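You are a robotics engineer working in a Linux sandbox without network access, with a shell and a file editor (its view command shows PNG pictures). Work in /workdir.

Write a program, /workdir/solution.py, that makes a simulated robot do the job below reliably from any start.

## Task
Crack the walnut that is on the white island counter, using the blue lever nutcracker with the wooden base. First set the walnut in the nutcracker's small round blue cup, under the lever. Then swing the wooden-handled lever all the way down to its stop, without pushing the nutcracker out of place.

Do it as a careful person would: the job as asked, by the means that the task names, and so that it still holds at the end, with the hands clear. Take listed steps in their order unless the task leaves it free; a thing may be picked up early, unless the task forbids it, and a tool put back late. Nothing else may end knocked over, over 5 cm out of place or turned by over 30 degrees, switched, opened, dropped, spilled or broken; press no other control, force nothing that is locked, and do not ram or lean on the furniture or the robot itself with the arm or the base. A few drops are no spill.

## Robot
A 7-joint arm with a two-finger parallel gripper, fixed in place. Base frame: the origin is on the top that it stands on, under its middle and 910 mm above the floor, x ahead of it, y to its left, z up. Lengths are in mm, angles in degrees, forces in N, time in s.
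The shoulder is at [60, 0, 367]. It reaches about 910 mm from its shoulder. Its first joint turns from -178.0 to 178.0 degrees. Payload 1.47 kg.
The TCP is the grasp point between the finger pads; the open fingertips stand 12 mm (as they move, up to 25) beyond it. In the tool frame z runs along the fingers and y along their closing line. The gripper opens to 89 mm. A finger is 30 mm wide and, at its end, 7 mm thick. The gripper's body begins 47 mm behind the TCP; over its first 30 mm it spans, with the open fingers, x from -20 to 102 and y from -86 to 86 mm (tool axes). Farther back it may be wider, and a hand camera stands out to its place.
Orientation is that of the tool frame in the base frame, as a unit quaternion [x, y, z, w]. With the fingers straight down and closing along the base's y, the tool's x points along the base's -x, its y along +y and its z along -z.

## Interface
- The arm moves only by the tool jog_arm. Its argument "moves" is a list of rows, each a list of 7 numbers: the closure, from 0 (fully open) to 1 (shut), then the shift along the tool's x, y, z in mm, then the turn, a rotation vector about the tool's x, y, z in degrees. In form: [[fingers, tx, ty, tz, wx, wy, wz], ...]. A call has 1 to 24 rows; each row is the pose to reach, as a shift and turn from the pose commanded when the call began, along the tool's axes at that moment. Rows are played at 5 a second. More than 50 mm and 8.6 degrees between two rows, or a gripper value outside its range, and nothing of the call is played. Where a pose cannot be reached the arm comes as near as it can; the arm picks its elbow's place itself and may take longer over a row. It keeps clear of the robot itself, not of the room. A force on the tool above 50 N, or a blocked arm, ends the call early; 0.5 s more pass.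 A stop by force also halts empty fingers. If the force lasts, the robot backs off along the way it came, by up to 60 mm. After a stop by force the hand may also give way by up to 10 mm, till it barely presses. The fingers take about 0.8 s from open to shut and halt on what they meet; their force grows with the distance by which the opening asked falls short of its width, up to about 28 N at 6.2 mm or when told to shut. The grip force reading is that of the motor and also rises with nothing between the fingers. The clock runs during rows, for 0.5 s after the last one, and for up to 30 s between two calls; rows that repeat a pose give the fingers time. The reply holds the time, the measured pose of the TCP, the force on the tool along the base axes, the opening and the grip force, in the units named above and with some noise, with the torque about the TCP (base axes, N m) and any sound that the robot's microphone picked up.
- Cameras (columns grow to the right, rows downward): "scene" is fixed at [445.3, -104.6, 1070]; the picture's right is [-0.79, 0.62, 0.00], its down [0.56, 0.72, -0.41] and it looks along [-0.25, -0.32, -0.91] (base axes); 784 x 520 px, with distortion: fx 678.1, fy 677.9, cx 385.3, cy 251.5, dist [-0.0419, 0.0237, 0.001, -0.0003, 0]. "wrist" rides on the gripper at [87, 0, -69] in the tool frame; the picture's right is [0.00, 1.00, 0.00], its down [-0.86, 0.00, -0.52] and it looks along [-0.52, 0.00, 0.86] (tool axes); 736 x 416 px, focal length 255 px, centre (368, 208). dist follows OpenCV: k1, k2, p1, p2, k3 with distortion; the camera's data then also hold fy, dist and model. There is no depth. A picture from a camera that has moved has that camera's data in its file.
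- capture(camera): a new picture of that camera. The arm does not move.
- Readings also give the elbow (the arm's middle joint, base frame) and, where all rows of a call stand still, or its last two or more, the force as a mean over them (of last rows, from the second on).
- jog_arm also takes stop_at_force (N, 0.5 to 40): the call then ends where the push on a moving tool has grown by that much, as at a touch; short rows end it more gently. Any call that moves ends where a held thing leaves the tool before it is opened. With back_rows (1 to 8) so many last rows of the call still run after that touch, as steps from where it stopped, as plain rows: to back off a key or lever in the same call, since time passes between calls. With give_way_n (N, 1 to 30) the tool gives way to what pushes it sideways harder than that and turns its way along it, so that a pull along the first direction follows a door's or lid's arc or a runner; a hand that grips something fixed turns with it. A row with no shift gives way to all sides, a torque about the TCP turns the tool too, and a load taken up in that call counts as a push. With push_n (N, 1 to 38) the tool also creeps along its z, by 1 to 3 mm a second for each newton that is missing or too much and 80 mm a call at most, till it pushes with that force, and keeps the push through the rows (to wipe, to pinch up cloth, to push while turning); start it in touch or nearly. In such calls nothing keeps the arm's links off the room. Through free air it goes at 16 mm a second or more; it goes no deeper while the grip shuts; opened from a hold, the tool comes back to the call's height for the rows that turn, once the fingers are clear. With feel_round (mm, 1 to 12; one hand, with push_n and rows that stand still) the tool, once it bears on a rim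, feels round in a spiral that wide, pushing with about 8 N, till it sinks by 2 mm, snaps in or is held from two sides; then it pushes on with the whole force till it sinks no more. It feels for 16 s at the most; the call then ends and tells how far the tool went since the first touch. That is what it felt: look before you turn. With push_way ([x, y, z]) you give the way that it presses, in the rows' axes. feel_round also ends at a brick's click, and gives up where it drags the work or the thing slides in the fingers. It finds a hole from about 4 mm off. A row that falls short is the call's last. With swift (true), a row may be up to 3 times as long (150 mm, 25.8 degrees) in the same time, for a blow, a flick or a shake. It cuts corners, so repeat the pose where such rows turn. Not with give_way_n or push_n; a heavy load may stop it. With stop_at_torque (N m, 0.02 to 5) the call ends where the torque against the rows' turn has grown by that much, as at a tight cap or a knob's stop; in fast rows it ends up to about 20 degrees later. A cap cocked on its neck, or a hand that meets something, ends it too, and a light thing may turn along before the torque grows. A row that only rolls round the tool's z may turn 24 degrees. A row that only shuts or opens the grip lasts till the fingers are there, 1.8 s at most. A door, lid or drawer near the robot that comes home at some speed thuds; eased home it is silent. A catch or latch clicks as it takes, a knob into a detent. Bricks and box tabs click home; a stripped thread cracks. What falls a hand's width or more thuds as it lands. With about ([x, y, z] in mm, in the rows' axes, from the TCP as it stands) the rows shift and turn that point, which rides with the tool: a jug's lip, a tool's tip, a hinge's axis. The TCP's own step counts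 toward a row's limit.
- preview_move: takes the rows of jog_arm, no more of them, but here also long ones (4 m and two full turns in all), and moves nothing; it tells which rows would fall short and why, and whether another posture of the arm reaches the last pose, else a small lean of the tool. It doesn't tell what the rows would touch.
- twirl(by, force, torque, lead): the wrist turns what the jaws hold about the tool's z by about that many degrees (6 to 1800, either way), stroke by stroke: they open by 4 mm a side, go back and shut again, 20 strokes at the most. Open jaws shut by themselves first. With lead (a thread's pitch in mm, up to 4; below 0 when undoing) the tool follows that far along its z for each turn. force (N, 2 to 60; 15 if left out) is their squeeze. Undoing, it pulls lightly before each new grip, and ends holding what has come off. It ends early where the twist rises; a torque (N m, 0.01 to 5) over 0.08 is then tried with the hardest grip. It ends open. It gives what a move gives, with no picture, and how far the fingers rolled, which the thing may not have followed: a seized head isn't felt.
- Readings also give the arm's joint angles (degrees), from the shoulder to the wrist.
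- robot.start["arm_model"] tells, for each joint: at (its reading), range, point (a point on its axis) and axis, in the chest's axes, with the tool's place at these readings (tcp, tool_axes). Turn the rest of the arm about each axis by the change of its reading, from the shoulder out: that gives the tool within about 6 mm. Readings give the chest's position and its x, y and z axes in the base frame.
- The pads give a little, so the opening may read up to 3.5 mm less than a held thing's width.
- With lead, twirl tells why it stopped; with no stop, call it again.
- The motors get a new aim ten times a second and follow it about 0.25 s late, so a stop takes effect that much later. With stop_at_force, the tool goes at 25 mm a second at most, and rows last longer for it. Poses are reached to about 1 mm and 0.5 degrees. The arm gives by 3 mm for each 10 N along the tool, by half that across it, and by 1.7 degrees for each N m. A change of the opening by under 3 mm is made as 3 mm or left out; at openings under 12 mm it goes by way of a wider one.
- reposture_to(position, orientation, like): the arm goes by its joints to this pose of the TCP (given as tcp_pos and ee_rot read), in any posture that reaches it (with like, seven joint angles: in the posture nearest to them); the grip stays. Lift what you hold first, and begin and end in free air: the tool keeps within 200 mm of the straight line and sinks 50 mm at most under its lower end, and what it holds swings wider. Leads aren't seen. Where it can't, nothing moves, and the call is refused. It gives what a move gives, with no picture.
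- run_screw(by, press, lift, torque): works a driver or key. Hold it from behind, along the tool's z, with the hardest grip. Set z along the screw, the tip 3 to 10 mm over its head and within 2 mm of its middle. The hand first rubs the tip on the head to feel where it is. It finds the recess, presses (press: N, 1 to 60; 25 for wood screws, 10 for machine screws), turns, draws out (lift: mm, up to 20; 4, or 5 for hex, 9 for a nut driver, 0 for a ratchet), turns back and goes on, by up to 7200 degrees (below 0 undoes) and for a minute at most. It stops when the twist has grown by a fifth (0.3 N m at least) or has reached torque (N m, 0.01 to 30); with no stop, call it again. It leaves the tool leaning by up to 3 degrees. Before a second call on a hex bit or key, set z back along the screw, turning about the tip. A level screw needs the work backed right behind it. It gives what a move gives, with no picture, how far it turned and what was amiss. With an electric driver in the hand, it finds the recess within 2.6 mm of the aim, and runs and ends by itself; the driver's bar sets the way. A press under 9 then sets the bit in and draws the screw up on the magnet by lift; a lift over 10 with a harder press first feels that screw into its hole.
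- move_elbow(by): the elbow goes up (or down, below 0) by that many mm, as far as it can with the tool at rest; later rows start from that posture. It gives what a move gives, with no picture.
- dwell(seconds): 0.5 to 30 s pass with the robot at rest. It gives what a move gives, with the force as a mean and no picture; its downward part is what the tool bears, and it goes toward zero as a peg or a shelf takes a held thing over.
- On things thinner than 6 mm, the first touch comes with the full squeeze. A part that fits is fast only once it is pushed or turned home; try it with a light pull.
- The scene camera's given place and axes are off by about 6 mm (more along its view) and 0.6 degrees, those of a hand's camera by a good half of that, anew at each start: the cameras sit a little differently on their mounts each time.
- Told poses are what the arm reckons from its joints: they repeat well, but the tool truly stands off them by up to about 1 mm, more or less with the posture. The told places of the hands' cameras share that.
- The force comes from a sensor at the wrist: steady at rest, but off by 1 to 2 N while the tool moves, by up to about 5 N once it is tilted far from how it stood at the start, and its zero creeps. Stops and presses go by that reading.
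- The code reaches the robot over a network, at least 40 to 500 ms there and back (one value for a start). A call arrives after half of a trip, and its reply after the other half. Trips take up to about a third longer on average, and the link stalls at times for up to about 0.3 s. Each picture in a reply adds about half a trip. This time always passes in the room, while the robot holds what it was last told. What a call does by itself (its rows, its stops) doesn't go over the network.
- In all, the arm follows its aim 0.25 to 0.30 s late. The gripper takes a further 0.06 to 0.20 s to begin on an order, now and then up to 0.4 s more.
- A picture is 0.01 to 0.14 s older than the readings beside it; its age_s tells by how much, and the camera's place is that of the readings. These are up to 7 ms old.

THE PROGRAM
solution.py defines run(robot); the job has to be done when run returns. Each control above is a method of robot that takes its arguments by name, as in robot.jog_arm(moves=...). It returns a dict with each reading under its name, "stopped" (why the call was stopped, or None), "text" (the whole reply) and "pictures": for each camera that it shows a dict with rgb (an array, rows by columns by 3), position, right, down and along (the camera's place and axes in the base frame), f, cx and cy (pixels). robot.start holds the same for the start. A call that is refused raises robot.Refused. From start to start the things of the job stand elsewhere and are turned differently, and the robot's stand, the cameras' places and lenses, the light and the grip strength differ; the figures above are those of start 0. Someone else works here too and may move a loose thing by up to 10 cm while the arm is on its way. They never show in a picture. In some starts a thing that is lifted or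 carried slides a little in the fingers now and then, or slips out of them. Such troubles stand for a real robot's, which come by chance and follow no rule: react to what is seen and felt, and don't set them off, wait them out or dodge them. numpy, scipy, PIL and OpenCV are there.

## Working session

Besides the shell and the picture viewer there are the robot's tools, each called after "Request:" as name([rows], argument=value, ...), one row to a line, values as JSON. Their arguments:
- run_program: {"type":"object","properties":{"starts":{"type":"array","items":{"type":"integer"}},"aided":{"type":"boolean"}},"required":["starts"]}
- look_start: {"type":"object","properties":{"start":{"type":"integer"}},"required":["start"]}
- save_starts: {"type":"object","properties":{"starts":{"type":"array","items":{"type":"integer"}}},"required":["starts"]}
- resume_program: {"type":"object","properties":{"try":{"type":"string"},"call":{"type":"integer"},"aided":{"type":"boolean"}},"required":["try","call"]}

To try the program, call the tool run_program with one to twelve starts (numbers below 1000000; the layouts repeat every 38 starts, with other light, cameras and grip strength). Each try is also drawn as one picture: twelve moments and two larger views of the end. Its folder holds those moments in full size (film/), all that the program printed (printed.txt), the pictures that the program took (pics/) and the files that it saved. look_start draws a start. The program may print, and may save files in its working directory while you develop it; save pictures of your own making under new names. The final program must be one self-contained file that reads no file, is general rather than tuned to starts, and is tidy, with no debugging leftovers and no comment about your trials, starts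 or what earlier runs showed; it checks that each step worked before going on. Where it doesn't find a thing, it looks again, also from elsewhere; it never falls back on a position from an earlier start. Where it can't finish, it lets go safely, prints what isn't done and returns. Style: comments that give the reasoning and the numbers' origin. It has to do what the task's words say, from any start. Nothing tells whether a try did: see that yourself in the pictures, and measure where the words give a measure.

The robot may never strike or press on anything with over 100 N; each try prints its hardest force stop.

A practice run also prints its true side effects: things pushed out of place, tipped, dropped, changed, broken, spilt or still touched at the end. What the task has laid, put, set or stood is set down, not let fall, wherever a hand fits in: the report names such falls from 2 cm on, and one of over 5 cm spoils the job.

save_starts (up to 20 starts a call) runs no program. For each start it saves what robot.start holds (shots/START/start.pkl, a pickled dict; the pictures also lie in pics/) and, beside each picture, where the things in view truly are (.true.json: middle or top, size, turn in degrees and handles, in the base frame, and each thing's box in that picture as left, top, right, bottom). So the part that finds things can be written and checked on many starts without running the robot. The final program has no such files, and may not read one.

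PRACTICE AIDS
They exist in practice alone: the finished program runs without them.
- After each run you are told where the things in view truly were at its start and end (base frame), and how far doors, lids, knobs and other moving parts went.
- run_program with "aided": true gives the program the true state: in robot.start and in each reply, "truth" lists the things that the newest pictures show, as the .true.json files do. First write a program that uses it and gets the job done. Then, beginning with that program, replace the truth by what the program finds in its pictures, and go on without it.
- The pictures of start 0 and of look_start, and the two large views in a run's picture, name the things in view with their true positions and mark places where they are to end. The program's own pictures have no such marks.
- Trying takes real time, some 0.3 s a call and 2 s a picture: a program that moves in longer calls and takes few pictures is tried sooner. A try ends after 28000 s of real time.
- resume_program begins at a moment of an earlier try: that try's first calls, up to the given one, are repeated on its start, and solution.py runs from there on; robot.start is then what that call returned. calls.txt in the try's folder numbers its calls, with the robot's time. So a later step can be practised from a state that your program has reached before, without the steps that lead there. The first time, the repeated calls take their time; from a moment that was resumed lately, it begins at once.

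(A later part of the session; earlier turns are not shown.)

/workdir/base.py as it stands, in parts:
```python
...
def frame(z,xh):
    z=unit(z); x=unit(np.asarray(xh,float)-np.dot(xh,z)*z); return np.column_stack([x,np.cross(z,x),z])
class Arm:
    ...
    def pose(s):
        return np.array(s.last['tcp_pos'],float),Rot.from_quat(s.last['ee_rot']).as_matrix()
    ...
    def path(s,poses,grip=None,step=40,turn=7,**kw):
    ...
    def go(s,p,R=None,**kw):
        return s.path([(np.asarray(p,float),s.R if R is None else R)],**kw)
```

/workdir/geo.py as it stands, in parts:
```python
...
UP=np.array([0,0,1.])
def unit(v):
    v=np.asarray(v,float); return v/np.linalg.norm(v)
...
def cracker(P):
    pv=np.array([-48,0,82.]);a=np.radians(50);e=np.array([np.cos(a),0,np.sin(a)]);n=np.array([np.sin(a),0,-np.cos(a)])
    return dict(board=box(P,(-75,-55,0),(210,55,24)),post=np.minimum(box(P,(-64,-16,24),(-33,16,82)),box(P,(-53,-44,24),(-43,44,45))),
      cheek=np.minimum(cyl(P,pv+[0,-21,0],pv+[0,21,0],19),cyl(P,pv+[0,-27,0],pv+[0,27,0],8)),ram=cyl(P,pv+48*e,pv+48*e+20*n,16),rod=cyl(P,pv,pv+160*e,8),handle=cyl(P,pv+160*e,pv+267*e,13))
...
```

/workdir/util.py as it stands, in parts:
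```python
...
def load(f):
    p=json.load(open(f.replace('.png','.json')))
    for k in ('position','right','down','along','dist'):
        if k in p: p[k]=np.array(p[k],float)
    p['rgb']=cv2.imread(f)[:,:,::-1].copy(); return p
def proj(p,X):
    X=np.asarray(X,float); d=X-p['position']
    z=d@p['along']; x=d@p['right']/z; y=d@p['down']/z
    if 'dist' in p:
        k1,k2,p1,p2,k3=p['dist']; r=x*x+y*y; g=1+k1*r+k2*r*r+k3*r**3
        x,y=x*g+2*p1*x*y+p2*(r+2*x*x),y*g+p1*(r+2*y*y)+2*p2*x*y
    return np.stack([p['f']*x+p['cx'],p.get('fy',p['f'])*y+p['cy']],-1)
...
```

```bash
cd /workdir; grep -v '^chest\|^elbow\|^ee_rot\|^joint' runs/007_start0/printed.txt | sed -e "s/, ('nutcracker', \[398.0, -355.0, 51.0\], 0, None)//; s/'nutcracker lever', \[[^]]*\], None,/lev/; s/\[\([-0-9.]*, \)\{6\}[-0-9.]*\]/J/" | cut -c1-150 | sed -n '91,122p' | paste - - - | cut -c1-220; grep -i -n 'sound\|heard\|micro\|crack\b' runs/007_start0/printed.txt; cat runs/007_start0/calls.txt | sed -n '14,36p' | paste - - - -; python3 - <<'E'
import cv2,glob,numpy as np
D='runs/007_start0/pics/'
a=cv2.resize(cv2.imread(D+'086_wrist.png')[220:380,280:440],None,fx=4,fy=4,interpolation=cv2.INTER_CUBIC)
fs=sorted(glob.glob(D+'*scene.png'));print(fs)
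b=cv2.resize(cv2.imread(fs[-1])[300:460,180:340],None,fx=4,fy=4,interpolation=cv2.INTER_CUBIC)
c=cv2.resize(cv2.imread(fs[2])[100:520,180:600],(640,640),interpolation=cv2.INTER_CUBIC)
cv2.imwrite('pics/r1.png',np.hstack([a,b,c]))
E
```

```text
at [ 315.9 -272.7  136.8] err [ 0.3 -0.1  1.5] [ 0.17  0.07 -0.08] J [1.4, -0.8, 1.7] 0.0 77.0 []	4.0  [0.04, 0.07, 0.0]	[('walnut', [449.0, -395.0, 48.0], 79, None), (lev 45.8)]
at [ 315.4 -272.   132.5] err [0.3 0.1 1.2] [-0.1   0.08 -0.18] J [0.8, 0.0, 2.6] 0.0 78.1 []	3.0  [-0.02, 0.04, 0.0]	[('walnut', [449.0, -396.0, 48.0], 78, None), (lev 46.8)]
at [ 315.  -271.6  129.6] err [ 0.4 -0.   2.4] [-0.12  0.08 -0.08] J [0.8, -0.2, 4.4] 0.0 79.2 []	2.0  [0.04, 0.02, 0.01]	[('walnut', [449.0, -396.0, 48.0], 78, None), (lev 47.5)]
at [ 314.4 -271.4  127.2] err [ 0.2 -0.2  4.1] [ 0.02  0.01 -0.08] J [-0.2, 0.8, 9.5] 0.0 80.4 []	1.0 , 1.0]] [0.09, 0.06, 0.0]	[('walnut', [449.0, -396.0, 48.0], 77, None), (lev 48.1)]
at [ 314.3 -271.1  125.6] err [ 0.5 -0.3  6.6] [-0.24  0.27 -0.08] J [-2.2, 2.9, 14.3] 0.0 81.5 []	0.0 , 1.0]] [0.08, 0.09, 0.0]	[('walnut', [449.0, -396.0, 48.0], 77, None), (lev 48.4)]
[('walnut', [449.0, -396.0, 48.0], 77, None), (lev 48.5)]	at [ 314.3 -271.   124.3] err [ 0.6 -0.3  9.4] [-0.24  0.27 -0.08] J [-4.9, 5.4, 23.8] 0.0 83.2 []	-1.0 , 1.0]] [0.15, 0.13, 0.0]
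[('walnut', [449.0, -396.0, 47.0], 77, None), (lev 48.8)]	at [ 314.4 -270.9  123. ] err [ 0.8 -0.3 12.2] [-0.28  0.38  0.03] J [-6.6, 7.8, 31.3] 0.0 84.4 []	-2.0 , 1.0]] [0.2, 0.23, -0.02]
[('walnut', [449.0, -396.0, 47.0], 77, None), (lev 49.1)]	at [ 314.1 -270.9  121.5] err [ 0.5 -0.3 14.8] [-0.28  0.38  0.03] J [-8.4, 10.0, 37.7] 0.0 85.5 []	-3.0 , 1.0]] [0.19, 0.27, -0.01]
[('walnut', [449.0, -396.0, 47.0], 76, None), (lev 49.4)]	[('walnut', [449.0, -396.0, 47.0], 75, None), (lev 49.5)]	at [ 314.2 -270.8  118.1] err [ 0.6 -0.2 15.5] [-0.28  0.38  0.03] J [-9.2, 10.3, 39.6] 0.0 87.3 []
-4.0 , 1.0]] [0.26, 0.29, 0.0]	[('walnut', [450.0, -397.0, 47.0], 73, None), (lev 50.3)]	at [ 314.1 -270.9  115.6] err [ 0.4 -0.2 17.1] [-0.03  0.36  0.03] J [-11.8, 12.8, 46.2] 0.0 88.5 []
-5.0 , 1.0]] [0.31, 0.37, 0.03]	[('walnut', [450.0, -398.0, 46.0], 73, None), (lev 50.8)]	
14 20.9 s capture	15 22.8 s jog_arm	16 23.2 s capture	17 26.7 s jog_arm
18 27.1 s capture	19 27.7 s capture	20 30.3 s jog_arm	21 30.7 s capture
22 32.0 s jog_arm	23 34.2 s jog_arm	24 34.6 s capture	25 36.1 s jog_arm
26 36.5 s capture	27 39.0 s jog_arm	28 39.4 s capture	29 41.2 s jog_arm
30 41.6 s capture	31 42.2 s capture	32 47.7 s jog_arm	33 49.8 s jog_arm
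34 51.9 s jog_arm	35 52.3 s capture	36 54.0 s jog_arm	
['runs/007_start0/pics/000_scene.png', 'runs/007_start0/pics/017_scene.png', 'runs/007_start0/pics/023_scene.png', 'runs/007_start0/pics/037_scene.png', 'runs/007_start0/pics/079_scene.png', 'runs/007_start0/pics/089_scene.png']
```

View /workdir/pics/r1.png

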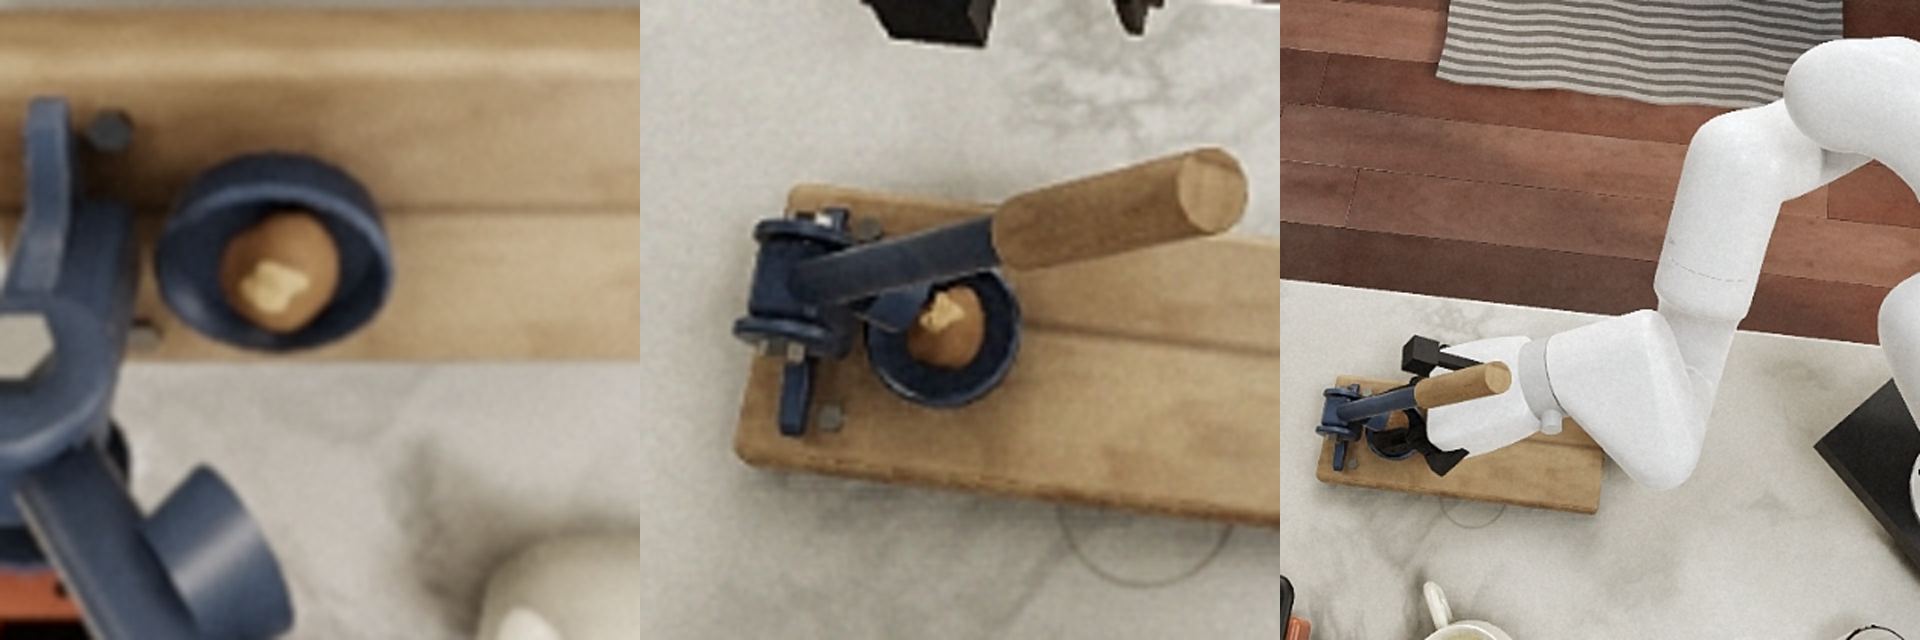

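```bash
cd /workdir; cat base.py > solution.py; sed -n '/^def lean/,/^def hull/p' geo.py | grep -v '^def hull' >> solution.py; cat >> solution.py <<'E'
def run(robot):
    a=Arm(robot); a.grip=1
    cup=np.array([446,-403,32.]); piv=np.array([480,-437,82.])
    u=unit((cup-piv)*[1,1,0]); v=np.cross(UP,u); C=np.column_stack([u,v,UP]); o=cup*[1,1,0]
    def st(r):
        T={t['name']:t for t in r['truth']}
        return T.get('walnut',{}).get('centre'),T['nutcracker lever']['now'],r['ft_force'],[k for k in r if k not in robot.start]
    def lev(deg,r=235,off=12):
        t=np.radians(deg); e=u*np.cos(t)+UP*np.sin(t); n=-u*np.sin(t)+UP*np.cos(t)
        k=np.radians(max(deg,0)*0.6); z=u*np.sin(k)-UP*np.cos(k)
        return piv+e*r+n*off-z*25,frame(z,v)
    a.go(*lev(50,off=20),step=10)
    for d in (4,2,0,-2,-3.5,-5):
        a.path([lev(x) for x in np.linspace(48,d,20)]+[lev(d)]*3); print('## down',d,st(a.last))
        print('## wait',st(robot.dwell(seconds=3)))
        for x0,x1 in ((d,15),(15,25),(25,35),(35,42),(42,47),(47,53)):
            a.path([lev(x) for x in np.linspace(x0,x1,5)]); print('## up',x1,st(a.last))
        w=st(a.last)[0]
        if w is None or abs(w[0])>1000: break
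    robot.capture(camera='scene')
    a.path([lev(x) for x in np.linspace(48,0,20)])
    for d in np.arange(-1,-9,-1.):
        a.path([lev(d)]*3); print('## second',d,st(a.last),a.last['tcp_pos'])
    a.path([lev(x) for x in np.linspace(-8,54,20)])
    a.go(a.p+v*120); a.go(o+u*20+v*110+UP*130,frame(-UP,v),grip=0); robot.capture(camera='wrist')
E
```

```text
(no output)
```

Request:
resume_program(try="runs/007_start0", call=35, aided=true)

```text
start 0: the program ran to its end; ended at 168 s after 47 calls; force stops 0; side effects: none; picture: runs/008_start0/film.png
truly, at the start (base frame, mm): walnut middle [141.0, -199.0, 15.0], turned -3.0 degrees; nutcracker anvil top [446.0, -403.0, 32.0], turned -135.0 degrees; nutcracker lever middle [406.0, -364.0, 204.0], turned to -0.0 degrees (shut 0.0, open 55.0)
truly, at the end (base frame, mm): nutcracker anvil top [446.0, -403.0, 32.0], turned -135.0 degrees; nutcracker lever middle [406.0, -364.0, 204.0], turned to -0.0 degrees (shut 0.0, open 55.0); nutcracker middle [398.0, -355.0, 51.0], turned -135.0 degrees; napkin drawer middle [401.0, -320.0, -145.0], slid to 0.0 (shut 0.0, open 316.0); waffle iron switch middle [661.0, -371.0, 27.0], turned to -0.0 degrees (shut 0.0, open 44.0); batter jug middle [518.0, -188.0, 63.0], turned -105.0 degrees; waffle iron lid middle [733.0, -257.0, 92.0], turned to -0.0 degrees (shut 0.0, open 102.0); waffle iron middle [733.0, -257.0, 37.0], turned -45.0 degrees; kernel cup middle [792.0, -481.0, 38.0], turned -45.0 degrees
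truly, parts that move: nutcracker lever turns from 0 (shut) to 55 (open) degrees: -0 at the start, -0 to 55 on the way, -0 at the end; napkin drawer slides from 0 (shut) to 316 (open) mm: 0 at the start, 0 to 0 on the way, 0 at the end; cookie mold drawer slides from 0 (shut) to 316 (open) mm: 0 at the start, 0 to 0 on the way, 0 at the end; ramekin drawer slides from 0 (shut) to 316 (open) mm: 0 at the start, 0 to 0 on the way, 0 at the end; waffle iron switch turns from 0 (shut) to 44 (open) degrees: -0 at the start, -0 to -0 on the way, -0 at the end; waffle iron lid turns from 0 (shut) to 102 (open) degrees: -0 at the start, -0 to -0 on the way, -0 at the end
7.7]
at [ 312.8 -271.3  113.1] err [-0.8 -0.7  2.3] [0.32 0.13 0.18] [-32.4, 8.9, -13.7, 149.3, 5.7, 22.5, 83.6] [0.0, 0.5, 1.9] 0.0 147.8 []
## second -2.0 ([66613.0, -38006.0, -100907.0], 51.5, [0.0, 0.5, 1.9], ['mean force', "joints allow a turn about the tool's z of"]) [312.8, -271.3, 113.1]
at [ 312.7 -271.2  109.4] err [-0.9 -0.6  2.7] [0.32 0.13 0.18] [-32.5, 9.7, -13.5, 149.3, 6.3, 21.7, 83.2] [-0.1, -0.1, 1.6] 0.0 149.4 []
## second -3.0 ([66613.0, -38006.0, -100907.0], 52.5, [-0.1, -0.1, 1.6], ['mean force', "joints allow a turn about the tool's z of", 'heard']) [312.7, -271.2, 109.4]
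at [ 312.8 -271.2  105.3] err [-0.8 -0.6  2.7] [0.32 0.13 0.18] [-32.6, 10.5, -13.2, 149.2, 6.9, 21.0, 82.7] [-0.1, 0.2, 1.7] 0.0 150.9 []
## second -4.0 ([66613.0, -38006.0, -100907.0], 53.5, [-0.1, 0.2, 1.7], ['mean force', "joints allow a turn about the tool's z of"]) [312.8, -271.2, 105.3]
at [ 312.7 -271.2  101. ] err [-1.  -0.5  2.5] [0.32 0.13 0.18] [-32.8, 11.4, -12.9, 149.2, 7.6, 20.2, 82.2] [-0.1, 0.3, 1.7] 0.0 152.5 []
## second -5.0 ([66613.0, -38006.0, -100907.0], 54.5, [-0.1, 0.3, 1.7], ['mean force', "joints allow a turn about the tool's z of"]) [312.7, -271.2, 101.0]
at [ 313.  -271.3   99. ] err [-0.9 -0.4  4.6] [0.32 0.13 0.03] [-32.9, 11.8, -12.7, 149.1, 8.0, 19.8, 81.9] [-1.4, 2.2, 7.7] 0.0 154.1 []
## second -6.0 ([66613.0, -38006.0, -100907.0], 55.0, [-1.4, 2.2, 7.7], ['mean force', "joints allow a turn about the tool's z of"]) [313.0, -271.3, 99.0]
at [ 313.  -271.4   98.9] err [-1.  -0.4  8.6] [0.36 0.03 0.03] [-33.0, 11.9, -12.7, 149.0, 8.2, 19.9, 81.8] [-4.8, 5.9, 19.7] 0.0 155.6 []
## second -7.0 ([66613.0, -38006.0, -100907.0], 55.0, [-4.8, 5.9, 19.7], ['mean force', "joints allow a turn about the tool's z of"]) [313.0, -271.4, 98.9]
at [ 313.1 -271.5   98.8] err [-1.2 -0.2 12.6] [0.53 0.22 0.03] [-32.9, 12.0, -12.8, 148.8, 8.2, 20.2, 81.8] [-8.3, 9.0, 29.1] 0.0 157.1 []
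## second -8.0 ([66613.0, -38006.0, -100907.0], 55.0, [-8.3, 9.0, 29.1], ['mean force', "joints allow a turn about the tool's z of"]) [313.1, -271.5, 98.8]
at [ 398.2 -355.9  301.1] err [-0.5 -0.2  0.8] [0.22 0.22 0.11] [-35.7, 35.6, -15.5, 72.5, 5.8, 105.7, 83.8] [-0.1, -0.4, -1.5] 0.0 162.0 []
at [ 313.2 -440.7  301. ] err [-0.6 -0.2  0.7] [0.22 0.22 0.11] [-44.8, 39.5, -19.1, 67.2, 2.3, 106.4, 71.8] [0.8, -0.4, -0.4] 0.0 164.5 []
at [ 353.3 -467.2  130.9] err [-0.8 -0.6  0.9] [0.32 0.13 0.13] [-44.9, 32.2, -14.1, 108.4, 11.4, 41.1, 69.4] [-0.1, 0.0, 0.2] 88.4 166.7 []
```

```bash
cd /workdir; grep '^##' runs/008_start0/printed.txt | sed -e "s/, \"joints allow a turn about the tool's z of\"//; s/'mean force'//" | cut -c1-110 | head -40; python3 - <<'E'
import cv2,glob,numpy as np
fs=sorted(glob.glob('runs/008_start0/pics/*wrist.png'))
a=cv2.resize(cv2.imread(fs[-1])[220:380,280:440],None,fx=3,fy=3,interpolation=cv2.INTER_CUBIC)
cv2.imwrite('pics/r1.png',a)
E
```

```text
## down 4 ([449.0, -395.0, 48.0], 45.7, [0.8, -0.3, 1.7], [])
## wait ([449.0, -395.0, 48.0], 45.7, [0.7, 0.1, 1.8], [])
## up 15 ([449.0, -395.0, 48.0], 35.0, [-0.1, 0.2, 1.4], ["joints allow a turn about the tool's z of"])
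## up 25 ([449.0, -395.0, 48.0], 25.1, [1.3, -0.4, 0.5], ["joints allow a turn about the tool's z of"])
## up 35 ([449.0, -395.0, 48.0], 15.2, [1.1, 0.0, 0.6], ["joints allow a turn about the tool's z of"])
## up 42 ([449.0, -395.0, 48.0], 8.1, [0.0, -0.2, 0.8], ["joints allow a turn about the tool's z of"])
## up 47 ([449.0, -395.0, 48.0], 3.0, [0.9, -0.9, 0.8], ["joints allow a turn about the tool's z of"])
## up 53 ([449.0, -395.0, 48.0], -0.0, [0.7, -0.4, -0.5], ["joints allow a turn about the tool's z of"])
## down 2 ([449.0, -396.0, 48.0], 47.5, [0.3, 0.0, 4.9], [])
## wait ([449.0, -396.0, 48.0], 47.6, [0.3, -0.1, 4.3], [])
## up 15 ([449.0, -396.0, 48.0], 34.8, [0.6, -0.6, 1.5], ["joints allow a turn about the tool's z of"])
## up 25 ([449.0, -396.0, 48.0], 25.1, [0.2, -0.5, 0.9], ["joints allow a turn about the tool's z of"])
## up 35 ([449.0, -396.0, 48.0], 15.2, [1.0, -0.4, 0.4], ["joints allow a turn about the tool's z of"])
## up 42 ([449.0, -396.0, 48.0], 8.2, [0.4, -1.4, 0.0], ["joints allow a turn about the tool's z of"])
## up 47 ([449.0, -396.0, 48.0], 3.1, [1.7, -0.1, 0.1], ["joints allow a turn about the tool's z of"])
## up 53 ([449.0, -396.0, 48.0], -0.0, [0.3, -0.2, -0.8], ["joints allow a turn about the tool's z of"])
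## down 0 ([449.0, -396.0, 48.0], 48.5, [-1.6, 2.3, 14.6], [])
## wait ([449.0, -396.0, 48.0], 48.5, [-1.6, 2.2, 14.3], [])
## up 15 ([448.0, -396.0, 48.0], 34.8, [1.1, 0.0, 1.1], ["joints allow a turn about the tool's z of"])
## up 25 ([448.0, -396.0, 48.0], 25.0, [0.1, 0.0, 1.2], ["joints allow a turn about the tool's z of"])
## up 35 ([448.0, -396.0, 48.0], 15.2, [0.5, -0.6, 0.9], ["joints allow a turn about the tool's z of"])
## up 42 ([448.0, -396.0, 48.0], 8.2, [1.1, -1.1, -0.3], ["joints allow a turn about the tool's z of"])
## up 47 ([448.0, -396.0, 48.0], 3.2, [0.5, -1.1, 0.8], ["joints allow a turn about the tool's z of"])
## up 53 ([448.0, -396.0, 48.0], -0.0, [0.9, -0.3, -0.6], ["joints allow a turn about the tool's z of"])
## down -2 ([448.0, -396.0, 47.0], 49.0, [-5.9, 6.9, 30.0], [])
## wait ([449.0, -396.0, 47.0], 49.1, [-5.6, 6.6, 29.0], [])
## up 15 ([448.0, -396.0, 48.0], 35.0, [0.8, 0.2, 1.2], ["joints allow a turn about the tool's z of"])
## up 25 ([448.0, -396.0, 48.0], 25.0, [0.6, 0.7, 1.2], ["joints allow a turn about the tool's z of"])
## up 35 ([448.0, -396.0, 48.0], 15.2, [1.0, 0.3, 0.7], ["joints allow a turn about the tool's z of"])
## up 42 ([448.0, -396.0, 48.0], 7.9, [1.4, -0.2, 0.4], ["joints allow a turn about the tool's z of"])
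## up 47 ([448.0, -396.0, 48.0], 3.2, [0.7, -0.8, 0.2], ["joints allow a turn about the tool's z of"])
## up 53 ([66613.0, -38006.0, -100907.0], -0.0, [0.6, -0.1, -0.6], ["joints allow a turn about the tool's z of
## second -1.0 ([66613.0, -38006.0, -100907.0], 50.5, [-0.1, 0.0, 2.1], []) [312.7, -271.1, 117.7]
## second -2.0 ([66613.0, -38006.0, -100907.0], 51.5, [0.0, 0.5, 1.9], []) [312.8, -271.3, 113.1]
## second -3.0 ([66613.0, -38006.0, -100907.0], 52.5, [-0.1, -0.1, 1.6], [, 'heard']) [312.7, -271.2, 109.4]
## second -4.0 ([66613.0, -38006.0, -100907.0], 53.5, [-0.1, 0.2, 1.7], []) [312.8, -271.2, 105.3]
## second -5.0 ([66613.0, -38006.0, -100907.0], 54.5, [-0.1, 0.3, 1.7], []) [312.7, -271.2, 101.0]
## second -6.0 ([66613.0, -38006.0, -100907.0], 55.0, [-1.4, 2.2, 7.7], []) [313.0, -271.3, 99.0]
## second -7.0 ([66613.0, -38006.0, -100907.0], 55.0, [-4.8, 5.9, 19.7], []) [313.0, -271.4, 98.9]
## second -8.0 ([66613.0, -38006.0, -100907.0], 55.0, [-8.3, 9.0, 29.1], []) [313.1, -271.5, 98.8]
```

View /workdir/pics/r1.png

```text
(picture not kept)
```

```bash
mkdir -p /workdir/src; cd /workdir/src; cat > a_geom.py <<'E'
import cv2
import numpy as np
from scipy import ndimage
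from scipy.optimize import least_squares
from scipy.spatial.transform import Rotation

UP = np.array([0.0, 0.0, 1.0])

# ---------------------------------------------------------------------------
# Sizes (mm, degrees, N)
# ---------------------------------------------------------------------------

# The robot, from its data sheet; its stand measured in pictures.
SHOULDER = np.array([60.0, 0.0, 367.0])
WRIST_BACK = 247.0              # TCP to the last bending joint, along the tool
WRIST_OFFSET = 76.0             # ... and across it, on the shoulder's side
FULL_OPENING = 88.8
STAND = ((-137, -131, 0), (137, 230, 100))

# The walnut is 38 x 33 x 30 and rests on its flattest side.
NUT_HALF_HEIGHT = 15.0
NUT_RADIUS = 17.0

# The nutcracker, measured in side and top views.  Its frame has the origin on
# the counter under the cup, x along the board away from the hinge, z up.
BOARD = ((-75, -55, 0), (210, 55, 24))
CUP_RADIUS, CUP_FLOOR, CUP_RIM = 29.0, 32.0, 38.0
HINGE = np.array([-48.0, 0.0, 82.0])
LEVER_REST, LEVER_STOP = 50.0, -5.0     # slope of the lever: sprung up / on its stop
HANDLE_FROM, HANDLE_TO, HANDLE_RADIUS = 160.0, 266.0, 12.0

# Where the walnut's middle sits in the hand (tool frame): 8 mm inside the pads'
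# tip and lower edge, so that the leaning fingers clear the counter and the rim.
GRIP = np.array([-7.0, 0.0, 15.5])
PICK_OPENING = 52.0             # 7 mm to spare on each side of the walnut's length


class Unfinished(Exception):
    """The job cannot be carried on; the message says what is not done."""


# ---------------------------------------------------------------------------
# Poses.  A pose is (position of the TCP, rotation matrix of the tool).
# ---------------------------------------------------------------------------

def direction(azimuth):
    a = np.radians(azimuth)
    return np.array([np.cos(a), np.sin(a), 0.0])


def azimuth_of(v):
    return np.degrees(np.arctan2(v[1], v[0]))


def wrap(angle):
    return (angle + 180.0) % 360.0 - 180.0


def turn(rotvec):
    return Rotation.from_rotvec(rotvec, degrees=True).as_matrix()


def attitude(heading, lean=0.0, roll=0.0):
    """Tool axes with the camera towards `heading`.  A positive lean swings the
    fingers towards the heading too, which brings the camera on top."""
    ahead, t = direction(heading), np.radians(lean)
    x = ahead * np.cos(t) + UP * np.sin(t)
    z = ahead * np.sin(t) - UP * np.cos(t)
    return np.column_stack([x, np.cross(z, x), z]) @ turn([0, 0, roll])


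def holding(point, axes):
    """The pose that puts the grip point at `point`."""
    return point - axes @ GRIP, axes


def shifted(pose, by):
    return pose[0] + by, pose[1]


def swing_and_heading(pose):
    """Split the tool's turn into a tilt from upright and a heading.  The heading
    is kept within 180 degrees of the arm's own, as the last joint requires."""
    p, axes = pose
    axis = np.cross(-UP, axes[:, 2])
    sine = np.linalg.norm(axis)
    swing = axis / max(sine, 1e-9) * np.degrees(np.arctan2(sine, -axes[2, 2]))
    arm = azimuth_of(p - axes[:, 2] * WRIST_BACK - SHOULDER)
    return swing, arm + wrap(azimuth_of(turn(-swing) @ axes[:, 0]) - arm)


def sample_path(poses, step, angle):
    """Poses along a path, at most `step` mm and `angle` degrees apart."""
    out = []
    for a, b in zip(poses, poses[1:]):
        (swing_a, head_a), (swing_b, head_b) = swing_and_heading(a), swing_and_heading(b)
        sweep = np.hypot(np.linalg.norm(swing_b - swing_a), head_b - head_a)
        n = max(1, int(np.ceil(max(np.linalg.norm(b[0] - a[0]) / step, sweep / angle))))
        for t in np.arange(1, n + 1) / n:
            axes = turn(swing_a + t * (swing_b - swing_a)) @ attitude(head_a + t * (head_b - head_a))
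            out.append((a[0] + t * (b[0] - a[0]), axes))
    return out


# ---------------------------------------------------------------------------
# Shapes, for keeping the hand clear of things
# ---------------------------------------------------------------------------

def to_box(points, low, high):
    d = np.maximum(np.array(low) - points, points - np.array(high))
    return np.linalg.norm(np.maximum(d, 0), axis=-1) + np.minimum(d.max(-1), 0)


def to_cylinder(points, a, b, radius):
    length = np.linalg.norm(b - a)
    axis = (b - a) / length
    t = (points - a) @ axis
    radial = np.linalg.norm(points - a - t[..., None] * axis, axis=-1) - radius
    axial = np.abs(t - length / 2) - length / 2
    return (np.hypot(np.maximum(radial, 0), np.maximum(axial, 0))
            + np.minimum(np.maximum(radial, axial), 0))


def bar_points(a, b, half_a, half_b=None, step=8.0):
    """Surface points of a bar from a to b whose section is a rectangle in x, y."""
    a, b, half_a = np.array(a, float), np.array(b, float), np.array(half_a, float)
    half_b = half_a if half_b is None else np.array(half_b, float)
    points = []
    for t in np.linspace(0, 1, int(np.linalg.norm(b - a) / step) + 2):
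        hx, hy = half_a + t * (half_b - half_a)
        x, y = np.meshgrid(np.linspace(-hx, hx, int(2 * hx / step) + 2),
                           np.linspace(-hy, hy, int(2 * hy / step) + 2))
        keep = (np.abs(x) == hx) | (np.abs(y) == hy) | (t == 0)
        points.append(np.column_stack([x[keep], y[keep], 0 * x[keep]]) + a + t * (b - a))
    return np.vstack(points)


def fingertip(opening):
    """How far the tips stand beyond the TCP: they ride on 55 mm links, 12 mm when open."""
    return np.sqrt(55.0 ** 2 - (opening / 2 - 8.7) ** 2) - 30.0


def hand_points(opening):
    """The hand's surface in the tool frame, from its outline in pictures."""
    tip, half = fingertip(opening), opening / 2
    elbow_y = np.interp(opening, [0, 36, 89], [46, 62, 81])
    elbow_z = np.interp(opening, [0, 36, 89], [-38, -46, -70])
    parts = [bar_points((0, 0, -47), (0, 0, -155), (22, 52), (38, 46), 12),      # body
             bar_points((0, 0, -155), (0, 0, -200), (38, 38), step=12),          # flange
             bar_points((-45, 0, -85), (-45, 0, -125), (13, 17)),                # box on the back
             bar_points((80, 0, -92), (35, 0, -122), (5, 5)),                    # camera stalk
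             bar_points((98, 0, -67), (99, 0, -94), (4, 14), (12, 14)),          # camera
             bar_points((86, 0, -73), (86, 0, -98), (12, 14))]
    for s in (1, -1):
        parts += [bar_points((0, s * (half + 3.5), tip), (0, s * (half + 3.5), tip - 41), (15, 3.5)),
                  bar_points((0, s * (half + 10.5), tip - 10), (0, s * (half + 10.5), tip - 41), (9, 3.5)),
                  bar_points((0, s * (half + 11), tip - 41), (0, s * 22, -50), (15, 6)),
                  bar_points((0, s * (half + 12), tip - 44), (0, s * elbow_y, elbow_z), (10, 6), (7, 6)),
                  bar_points((0, s * elbow_y, elbow_z), (0, s * 45, -85), (7, 6))]
    return np.vstack(parts)


def wrist_balls(pose):
    """Middles of balls of 55 mm that cover the wrist and the forearm's end."""
    p, z = pose[0], pose[1][:, 2]
    end = p - z * WRIST_BACK
    inward = SHOULDER + 150 * UP - end
    inward -= z * (inward @ z)
    joint = end + inward / max(np.linalg.norm(inward), 1.0) * WRIST_OFFSET
    return np.array([p - z * 215, end, joint, joint + 70 * UP])


class Nutcracker:
    """Where the nutcracker stands: its cup's x, y and the board's azimuth."""

    def __init__(self, x, y, yaw):
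        self.place = np.array([x, y, yaw], float)
        self.origin, self.yaw = np.array([x, y, 0.0]), yaw
        self.axes = turn([0, 0, yaw])

    def to_base(self, local):
        return np.asarray(local, float) @ self.axes.T + self.origin

    def to_local(self, points):
        return (points - self.origin) @ self.axes

    @staticmethod
    def on_lever(along, above=0.0, slope=LEVER_REST):
        """A point of the lever, in the nutcracker's frame."""
        c, s = np.cos(np.radians(slope)), np.sin(np.radians(slope))
        return HINGE + np.array([along * c - above * s, 0.0, along * s + above * c])

    def distance(self, points):
        q, lever, side = self.to_local(points), self.on_lever, np.array([0.0, 27.0, 0.0])
        return np.min([to_box(q, *BOARD),
                       to_cylinder(q, 24 * UP, CUP_RIM * UP, CUP_RADIUS),
                       to_box(q, (-64, -16, 24), (-33, 16, 82)),                 # post
                       to_box(q, (-53, -45, 24), (-28, 45, 40)),                 # ribs and bolts
                       to_cylinder(q, HINGE - side, HINGE + side, 19),           # hinge
                       to_cylinder(q, lever(48), lever(48, -20), 16),            # ram
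                       to_cylinder(q, HINGE, lever(HANDLE_FROM), 8),
                       to_cylinder(q, lever(HANDLE_FROM), lever(HANDLE_TO), HANDLE_RADIUS)], axis=0)
E
cat > b_arm.py <<'E'


# ---------------------------------------------------------------------------
# The arm
# ---------------------------------------------------------------------------

class Arm:
    """Moves the tool along paths given in the base frame."""

    MAX_ROWS = 24

    def __init__(self, robot):
        self.robot, self.reply = robot, robot.start
        self.opening = FULL_OPENING
        self.pose = self.measured()         # the pose last commanded

    def measured(self):
        return np.array(self.reply["tcp_pos"], float), Rotation.from_quat(self.reply["ee_rot"]).as_matrix()

    def width(self):
        return self.reply["gripper_width"]

    def rows(self, poses):
        p, axes = self.pose
        closure = float(np.clip(1 - self.opening / FULL_OPENING, 0, 1))
        return [[closure, *(axes.T @ (q - p)).tolist(),
                 *Rotation.from_matrix(axes.T @ other).as_rotvec(degrees=True).tolist()] for q, other in poses]

    def can_follow(self, poses):
        """Whether joints and self-collision allow this path from where the arm is."""
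        path = sample_path([self.pose] + list(poses), 60, 20)
        keep = np.unique(np.linspace(len(path) - 1, 0, self.MAX_ROWS).round().astype(int))
        try:
            answer = self.robot.preview_move(moves=self.rows([path[i] for i in keep]))
        except self.robot.Refused:
            return False
        DBG('   preview', answer["text"][:110])
        return "fall short" not in answer["text"]

    def follow(self, poses, step=35.0, angle=7.0, loaded=False, **options):
        """Go through the poses; False if the move was stopped or fell short.
        `loaded` says that the tool pushes on something and so lags its aim."""
        path = sample_path([self.pose] + list(poses), step, angle)
        for i in range(0, len(path), self.MAX_ROWS):
            part = path[i:i + self.MAX_ROWS]
            self.reply = self.robot.jog_arm(moves=self.rows(part), **options)
            self.pose, now = part[-1], self.measured()
            off = np.linalg.norm(now[0] - self.pose[0])
            DBG('   at', now[0].round(1), (now[0] - self.pose[0]).round(1), self.reply['joint angles'], self.reply['ft_force'], self.width(), self.reply['stopped'], self.reply.get('heard', ''))
            if self.reply["stopped"] or (off > 4 and not loaded):      # free moves end within 2 mm
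                self.pose = now
                return False
        return True

    def set_opening(self, opening):
        self.opening = opening
        self.reply = self.robot.jog_arm(moves=self.rows([self.pose] * 4))
        DBG('   grip', opening, self.width(), self.reply['ft_force'])

    def reposture(self, pose):
        """Go to a high pose by the joints, elbow up and the last joint mid-range."""
        like = [azimuth_of(pose[0] - SHOULDER), -15, 0, 110, 0, 70, 0]
        try:
            self.reply = self.robot.reposture_to(position=pose[0].tolist(), like=like,
                                                 orientation=Rotation.from_matrix(pose[1]).as_quat().tolist())
        except self.robot.Refused:
            return False
        self.pose = self.measured()
        DBG('   repost', self.pose[0], self.reply['joint angles'])
        return not self.reply["stopped"]
E
cat > d_plan.py <<'E'


# ---------------------------------------------------------------------------
# Planning
# ---------------------------------------------------------------------------

class Room:
    """Everything that the hand has to keep clear of."""

    def __init__(self, cracker, clutter):
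        self.cracker, self.clutter = cracker, clutter

    def distance(self, points):
        column = to_cylinder(points, SHOULDER * [1, 1, 0], SHOULDER + 60 * UP, 62)
        return np.min([to_box(points, *STAND), column, self.cracker.distance(points),
                       self.clutter(points)], axis=0)

    def clearance(self, poses, opening):
        """The least gap that hand and wrist leave at any of the poses.  The counter's
        height is known exactly, so 3 mm above it are as good as 15 beside a thing."""
        hand = hand_points(opening)
        points = np.vstack([hand @ axes.T + p for p, axes in poses])
        balls = np.vstack([wrist_balls(pose) for pose in poses])
        return min(self.distance(points).min(), 5 * points[:, 2].min(),
                   self.distance(balls).min() - 55, balls[:, 2].min() - 55)
E
cd ..; python3 - <<'E'
import sys; sys.path.insert(0,'src')
exec(open('src/a_geom.py').read()+open('src/d_plan.py').read())
import json,time
print(len(hand_points(52)))
A=Nutcracker(445.7,-402.8,135)
CL=[((233,50),36,90),((343,81),36,36),((297,156),36,36),((523,-168),52,126),((504,-240),22,110),((733,-257),125,130),((636,212),60,222)]
CL=[(A.to_local(np.array([*c,0.])),r,h) for c,r,h in CL]
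print(CL)
for s in range(38):
    T={t['name']:t for t in json.load(open(f'shots/{s}/pics/000_scene.true.json'))['things']}
    w=np.array(T['walnut']['centre']);a=T['nutcracker anvil']; N=Nutcracker(*a['top'][:2],a['yaw']-90)
    room=Room(N,lambda P:np.min([to_cylinder(P,N.to_base(c),N.to_base(c)+h*UP,r) for c,r,h in CL],axis=0))
    rad=azimuth_of(w-SHOULDER); line=''
    for rel in range(-180,180,15):
        g=holding(w,attitude(rad+rel,55))
        c=room.clearance([g,shifted(g,(direction(rad+rel+180)+UP)*45)],52)
        line+='%4d'%c if c>0 else '   .'
    print('%2d r=%3d'%(s,np.linalg.norm((w-SHOULDER)[:2])),line)
print(' '*8,''.join('%4d'%r for r in range(-180,180,15)))
E
```

```text
1479
[(array([ 470.57956288, -169.77633816,    0.        ]), 36, 90), (array([ 414.71812717, -269.47839431,    0.        ]), 36, 36), (array([ 500.27804769, -289.98449096,    0.        ]), 36, 36), (array([ 111.36931804, -220.68802641,    0.        ]), 52, 126), (array([  73.89265863, -156.34130932,    0.        ]), 22, 110), (array([-100.05560954, -306.24794693,    0.        ]), 125, 130), (array([ 300.16682861, -569.29166953,    0.        ]), 60, 222)]
 0 r=214   22  22   .   .  22  22  13   .   .   .   .   .   .   .   .   .   .   0  17  22  22  22  22  22
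 1 r=343    8   4   .   .   .   6   6   6   4   4   5   .   .   .  14  22  22  22  22  22  19  13  13   8
 2 r=219   22  22  14   .   5  22   6   .   .   .   .   .   .   .   .   .   .   7  22  22  22  22  22  22
 3 r=198   22  22  22  15   8   5   .   .   .   .   .   .   .   .   .   .   .   .   0  18  22  22  22  22
 4 r=159    6   .   .   .   .   .   .   .   .   .   .   .   .   .   .   .   .   .   .   .   .   .   .   5
 5 r=283    .   .   6   1   .  11  17  22  22  22   .   .   .   .   .  10  22  22  21  14  12  11   6   2
 6 r=291   22  22  15   .   .  22  22  22  22  19   .   .   .   .   .  22  22  22  22  22  22  22  22  22
 7 r=295   22  22   8   .   .   6  17  22  22  21   .   .   .   .   .  22  22  22  22  22  22  22  22  22
 8 r=309   22  22  22   .   .   .  10  22  22  22   3   .   .   .   6  22  22  22  22  22  22  22  22  22
 9 r=343   14   .   .   .   6   6  14  19  22  22  22   0   .   0  22  22  22  22  22  22  22  20  11  13
10 r=115    .   .   .   .   .   .   .   .   .   .   .   .   .   .   .   .   .   .   .   .   .   1   .   .
11 r=181   12  20  15   .   .   .   .   .   .   .   .   .   .   .   .   .   .   .   .  10  22   2   5  22
12 r=108    .   .   .   .   .   .   .   .   .   .   .   .   .   .   .   .   .   .   .   .   .   .   .   .
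13 r=325    .   .   .   .  22  22  22  22   2   .   .   .   .   .  10  22  22  22  21  14   6   .   .   6
14 r=160    3   .   .   .   .   .   .   .   .   .   .   .   .   .   .   .   .   .   .   .   .   .   .   5
15 r=416   22  22  19   .   .   .   0   6   6   6  14  14  15  22  22  22  22  22  22  22  22  22  22  22
16 r=102    .   .   .   .   .   .   .   .   .   .   .   .   .   .   .   .   .   .   .   .   .   .   .   .
17 r=234   18   .   .  16  22  22  19   .   .   .   .   .   .   .   .   .   .   7  22  22  22  14   .   .
18 r=168    1  19  22  22  22  11   .   .   .   .   .   .   .   .   .   .   .   .   .   .   .   8  10   .
19 r=312   10   .   .   .  20  22  22  22   3   .   .   .   .   .   4  22  22  22  22  22   8   6   .   .
20 r=113    .   .   .   .   .   .   .   .   .   .   .   .   .   .   .   .   .   .   .   .   .   .   .   .
21 r=193   22  22  22  19   6   .   .   .   .   .   .   .   .   .   .   .   .   .   .   .  16  22  22  22
22 r=189   20   7  22  22  19   9   .   .   .   .   .   .   .   .   .   .   .   .   .   .   3  18  20  22
23 r=251    1   .  22  22   6   1   .   .   .   .   .   .   .   .   .   .  15  22  22  22  22   .   .  22
24 r=191   22  22  22  21  13   0   .   .   .   .   .   .   .   .   .   .   .   .   .   9  21  22  22  22
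25 r=115    .   .   .   .   .   .   .   .   .   .   .   .   .   .   .   .   .   .   .   .   .   .   .   .
26 r=206   22   4   5  22  22  14   4   .   .   .   .   .   .   .   .   .   .   .   3  11  22  22   .   .
27 r=393   22  22  22   .   .   .   6   7  22  22  22  22  20  22  22  22  22  22  22  22  22  22  22  22
28 r=246   22  22  22   3   .  14  22  21   .   .   .   .   .   .   .   .   8  22  22  22  22  22  22  22
29 r=284   22   .   .   6  22  22  22  22  22  19   .   .   .   .   .  18  22  22  22  22  22  22  22  22
30 r=270    .   .  19  22  19   8   .   .   .   .   .   .   .   .   .   3  22  22  22  22  22   .   .  16
31 r=270    5   .   .   .  22  22  22  22   4   .   .   .   .   .   .   0  22  22  22  17   6   1   .   .
32 r=173   14   8   3   1   .   .   .   .   .   .   .   .   .   .   .   .   .   .   .   .   2   5  11  18
33 r=107    .   .   .   .   .   .   .   .   .   .   .   .   .   .   .   .   .   .   .   .   .   .   .   .
34 r=191   22  22  22  22  20   0   .   .   .   .   .   .   .   .   .   .   .   .   .   1  20  22  22  22
35 r=227   22   .   1  22  22  22  22  20   0   .   .   .   .   .   .   .   .   5  22  22  22  22  22  22
36 r=414   22  22  22   .   .   .   .   6   6   6  14  14  18  22  22  22  22  22  22  22  22  22  22  22
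37 r=344   22  22  22   .   .   .   6   6  18  16  22   0   .   0  22  22  22  22  22  22  22  22  22  22
         -180-165-150-135-120-105 -90 -75 -60 -45 -30 -15   0  15  30  45  60  75  90 105 120 135 150 165
```

```bash
cd /workdir; cat > src/dbg.py <<'E'


def DBG(*a):
    print(*a)
E
cat src/a_geom.py src/dbg.py src/b_arm.py src/d_plan.py > solution.py; cat >> solution.py <<'E'
def run(robot):
    arm=Arm(robot)
    T={t['name']:t for t in robot.start['truth']}
    a=T['nutcracker anvil']; N=Nutcracker(*a['top'][:2],a['yaw']-90)
    al=azimuth_of(N.origin-SHOULDER)
    def view(az,r,z,lean): return SHOULDER*[1,1,0]+direction(az)*r+UP*z,attitude(az,lean)
    arm.reposture(view(al-30,370,370,15)); robot.capture(camera='wrist'); robot.capture(camera='scene')
    arm.follow([view(al+5,300,370,0)]); robot.capture(camera='wrist')
    arm.follow([view(al+40,370,370,15)]); robot.capture(camera='wrist')
    arm.follow([view(-45,300,300,0)])
    arm.follow([view(-45,240,90,-30)]); robot.capture(camera='wrist')
    arm.follow([(np.array([230,-110,80.]),attitude(-20,-35))]); robot.capture(camera='wrist')
    arm.follow([view(-50,280,120,-30)])
    arm.follow([view(-90,250,70,-40)]); robot.capture(camera='wrist')
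E
```

```text
(no output)
```

Request:
run_program(starts=[16], aided=true)

```text
start 16: the program ran to its end; ended at 18 s after 15 calls; force stops 0; side effects: nutcracker lever was not taken as far as it goes; picture: runs/009_start16/film.png
truly, at the start (base frame, mm): walnut middle [160.0, -21.0, 15.0], turned -79.0 degrees; nutcracker anvil top [446.0, -403.0, 32.0], turned -135.0 degrees; nutcracker lever middle [406.0, -364.0, 204.0], turned to -0.0 degrees (shut 0.0, open 55.0)
truly, at the end (base frame, mm): walnut middle [160.0, -21.0, 15.0], turned -79.0 degrees; nutcracker anvil top [446.0, -403.0, 32.0], turned -135.0 degrees; nutcracker lever middle [406.0, -364.0, 204.0], turned to -0.0 degrees (shut 0.0, open 55.0); small tumbler middle [233.0, 50.0, 45.0], turned -45.0 degrees; cookie mold drawer middle [54.0, 27.0, -145.0], slid to 0.0 (shut 0.0, open 316.0); nutcracker middle [398.0, -355.0, 51.0], turned -135.0 degrees; napkin drawer middle [401.0, -320.0, -145.0], slid to 0.0 (shut 0.0, open 316.0); orange half middle [343.0, 81.0, 18.0], turned -45.0 degrees
truly, parts that move: nutcracker lever turns from 0 (shut) to 55 (open) degrees: -0 at the start, -0 to -0 on the way, -0 at the end; citrus press lever turns from 0 (shut) to 55 (open) degrees: -0 at the start, -0 to -0 on the way, -0 at the end; cookie mold drawer slides from 0 (shut) to 316 (open) mm: 0 at the start, 0 to 0 on the way, 0 at the end; napkin drawer slides from 0 (shut) to 316 (open) mm: 0 at the start, 0 to 0 on the way, 0 at the end
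   repost [ 148.4 -359.4  370.2] [-44.7, -36.8, -26.5, 143.2, -21.1, 57.0, 17.3]
   at [ 285.1 -197.2  369.7] [-0.5  0.5 -0.3] [-25.1, -36.6, -12.6, 141.4, -8.1, 74.6, 8.0] [-0.3, -0.2, 0.0] 88.8 None 
   at [426.7 -39.  369.4] [-1.1  1.2 -0.6] [-5.7, -33.0, -0.3, 144.5, -0.2, 53.5, 0.0] [0.0, 0.4, -0.5] 88.8 None 
   at [ 271.1 -212.6  299. ] [-1.  -0.5 -1. ] [-28.8, -34.0, -15.0, 151.3, -9.5, 62.0, 8.2] [0.4, -0.7, -0.5] 88.8 None 
   at [ 229.4 -170.8   88.4] [-0.3 -1.1 -1.6] [-25.2, 13.5, -18.7, 148.8, 5.8, 48.4, -4.8] [0.0, -0.9, 0.9] 88.8 None 
   at [ 229.7 -110.1   79.2] [-0.3 -0.1 -0.8] [-15.9, 14.1, -11.6, 152.3, -2.9, 48.3, -5.6] [-0.5, -1.0, 2.0] 88.8 None 
   at [ 239.8 -215.1  120.1] [-0.2 -0.6  0.1] [-27.8, 13.2, -21.9, 140.8, 5.7, 57.0, -4.8] [-0.1, -0.8, 1.3] 88.8 None 
   at [  59.8 -250.8   68.8] [-0.2 -0.8 -1.2] [-53.6, 31.0, -34.0, 136.2, 19.3, 60.7, -16.3] [-0.5, -1.1, 0.2] 88.8 None
```

```bash
cd /workdir; python3 - <<'E'
from util import *
fs=sorted(glob.glob('runs/009_start16/pics/*wrist.png'))[1:]
ims=[]
for i,f in enumerate(fs):
    p=load(f); im=p['rgb'][:,:,::-1].copy()
    if i>=3:
      im=((im/255.)**0.7*255).astype(np.uint8)
      def line(P,c):
        q=proj(p,np.array(P,float)); cv2.polylines(im,[np.round(q*8).astype(np.int32)],False,c,1,cv2.LINE_AA,3)
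      for z,c in((100,(0,0,255)),(76,(0,200,0))): line([(-100,-130,z),(135,-130,z),(135,100,z)],c)
      t=np.linspace(-2.2,1.2,40)
      line(np.c_[130*np.cos(t),130*np.sin(t)*1,0*t],(255,0,0))
    ims.append(im)
cv2.imwrite('pics/r1.png',np.vstack([np.hstack([ims[i],ims[i+3]]) for i in range(3)]))
E
```

```text
(no output)
```

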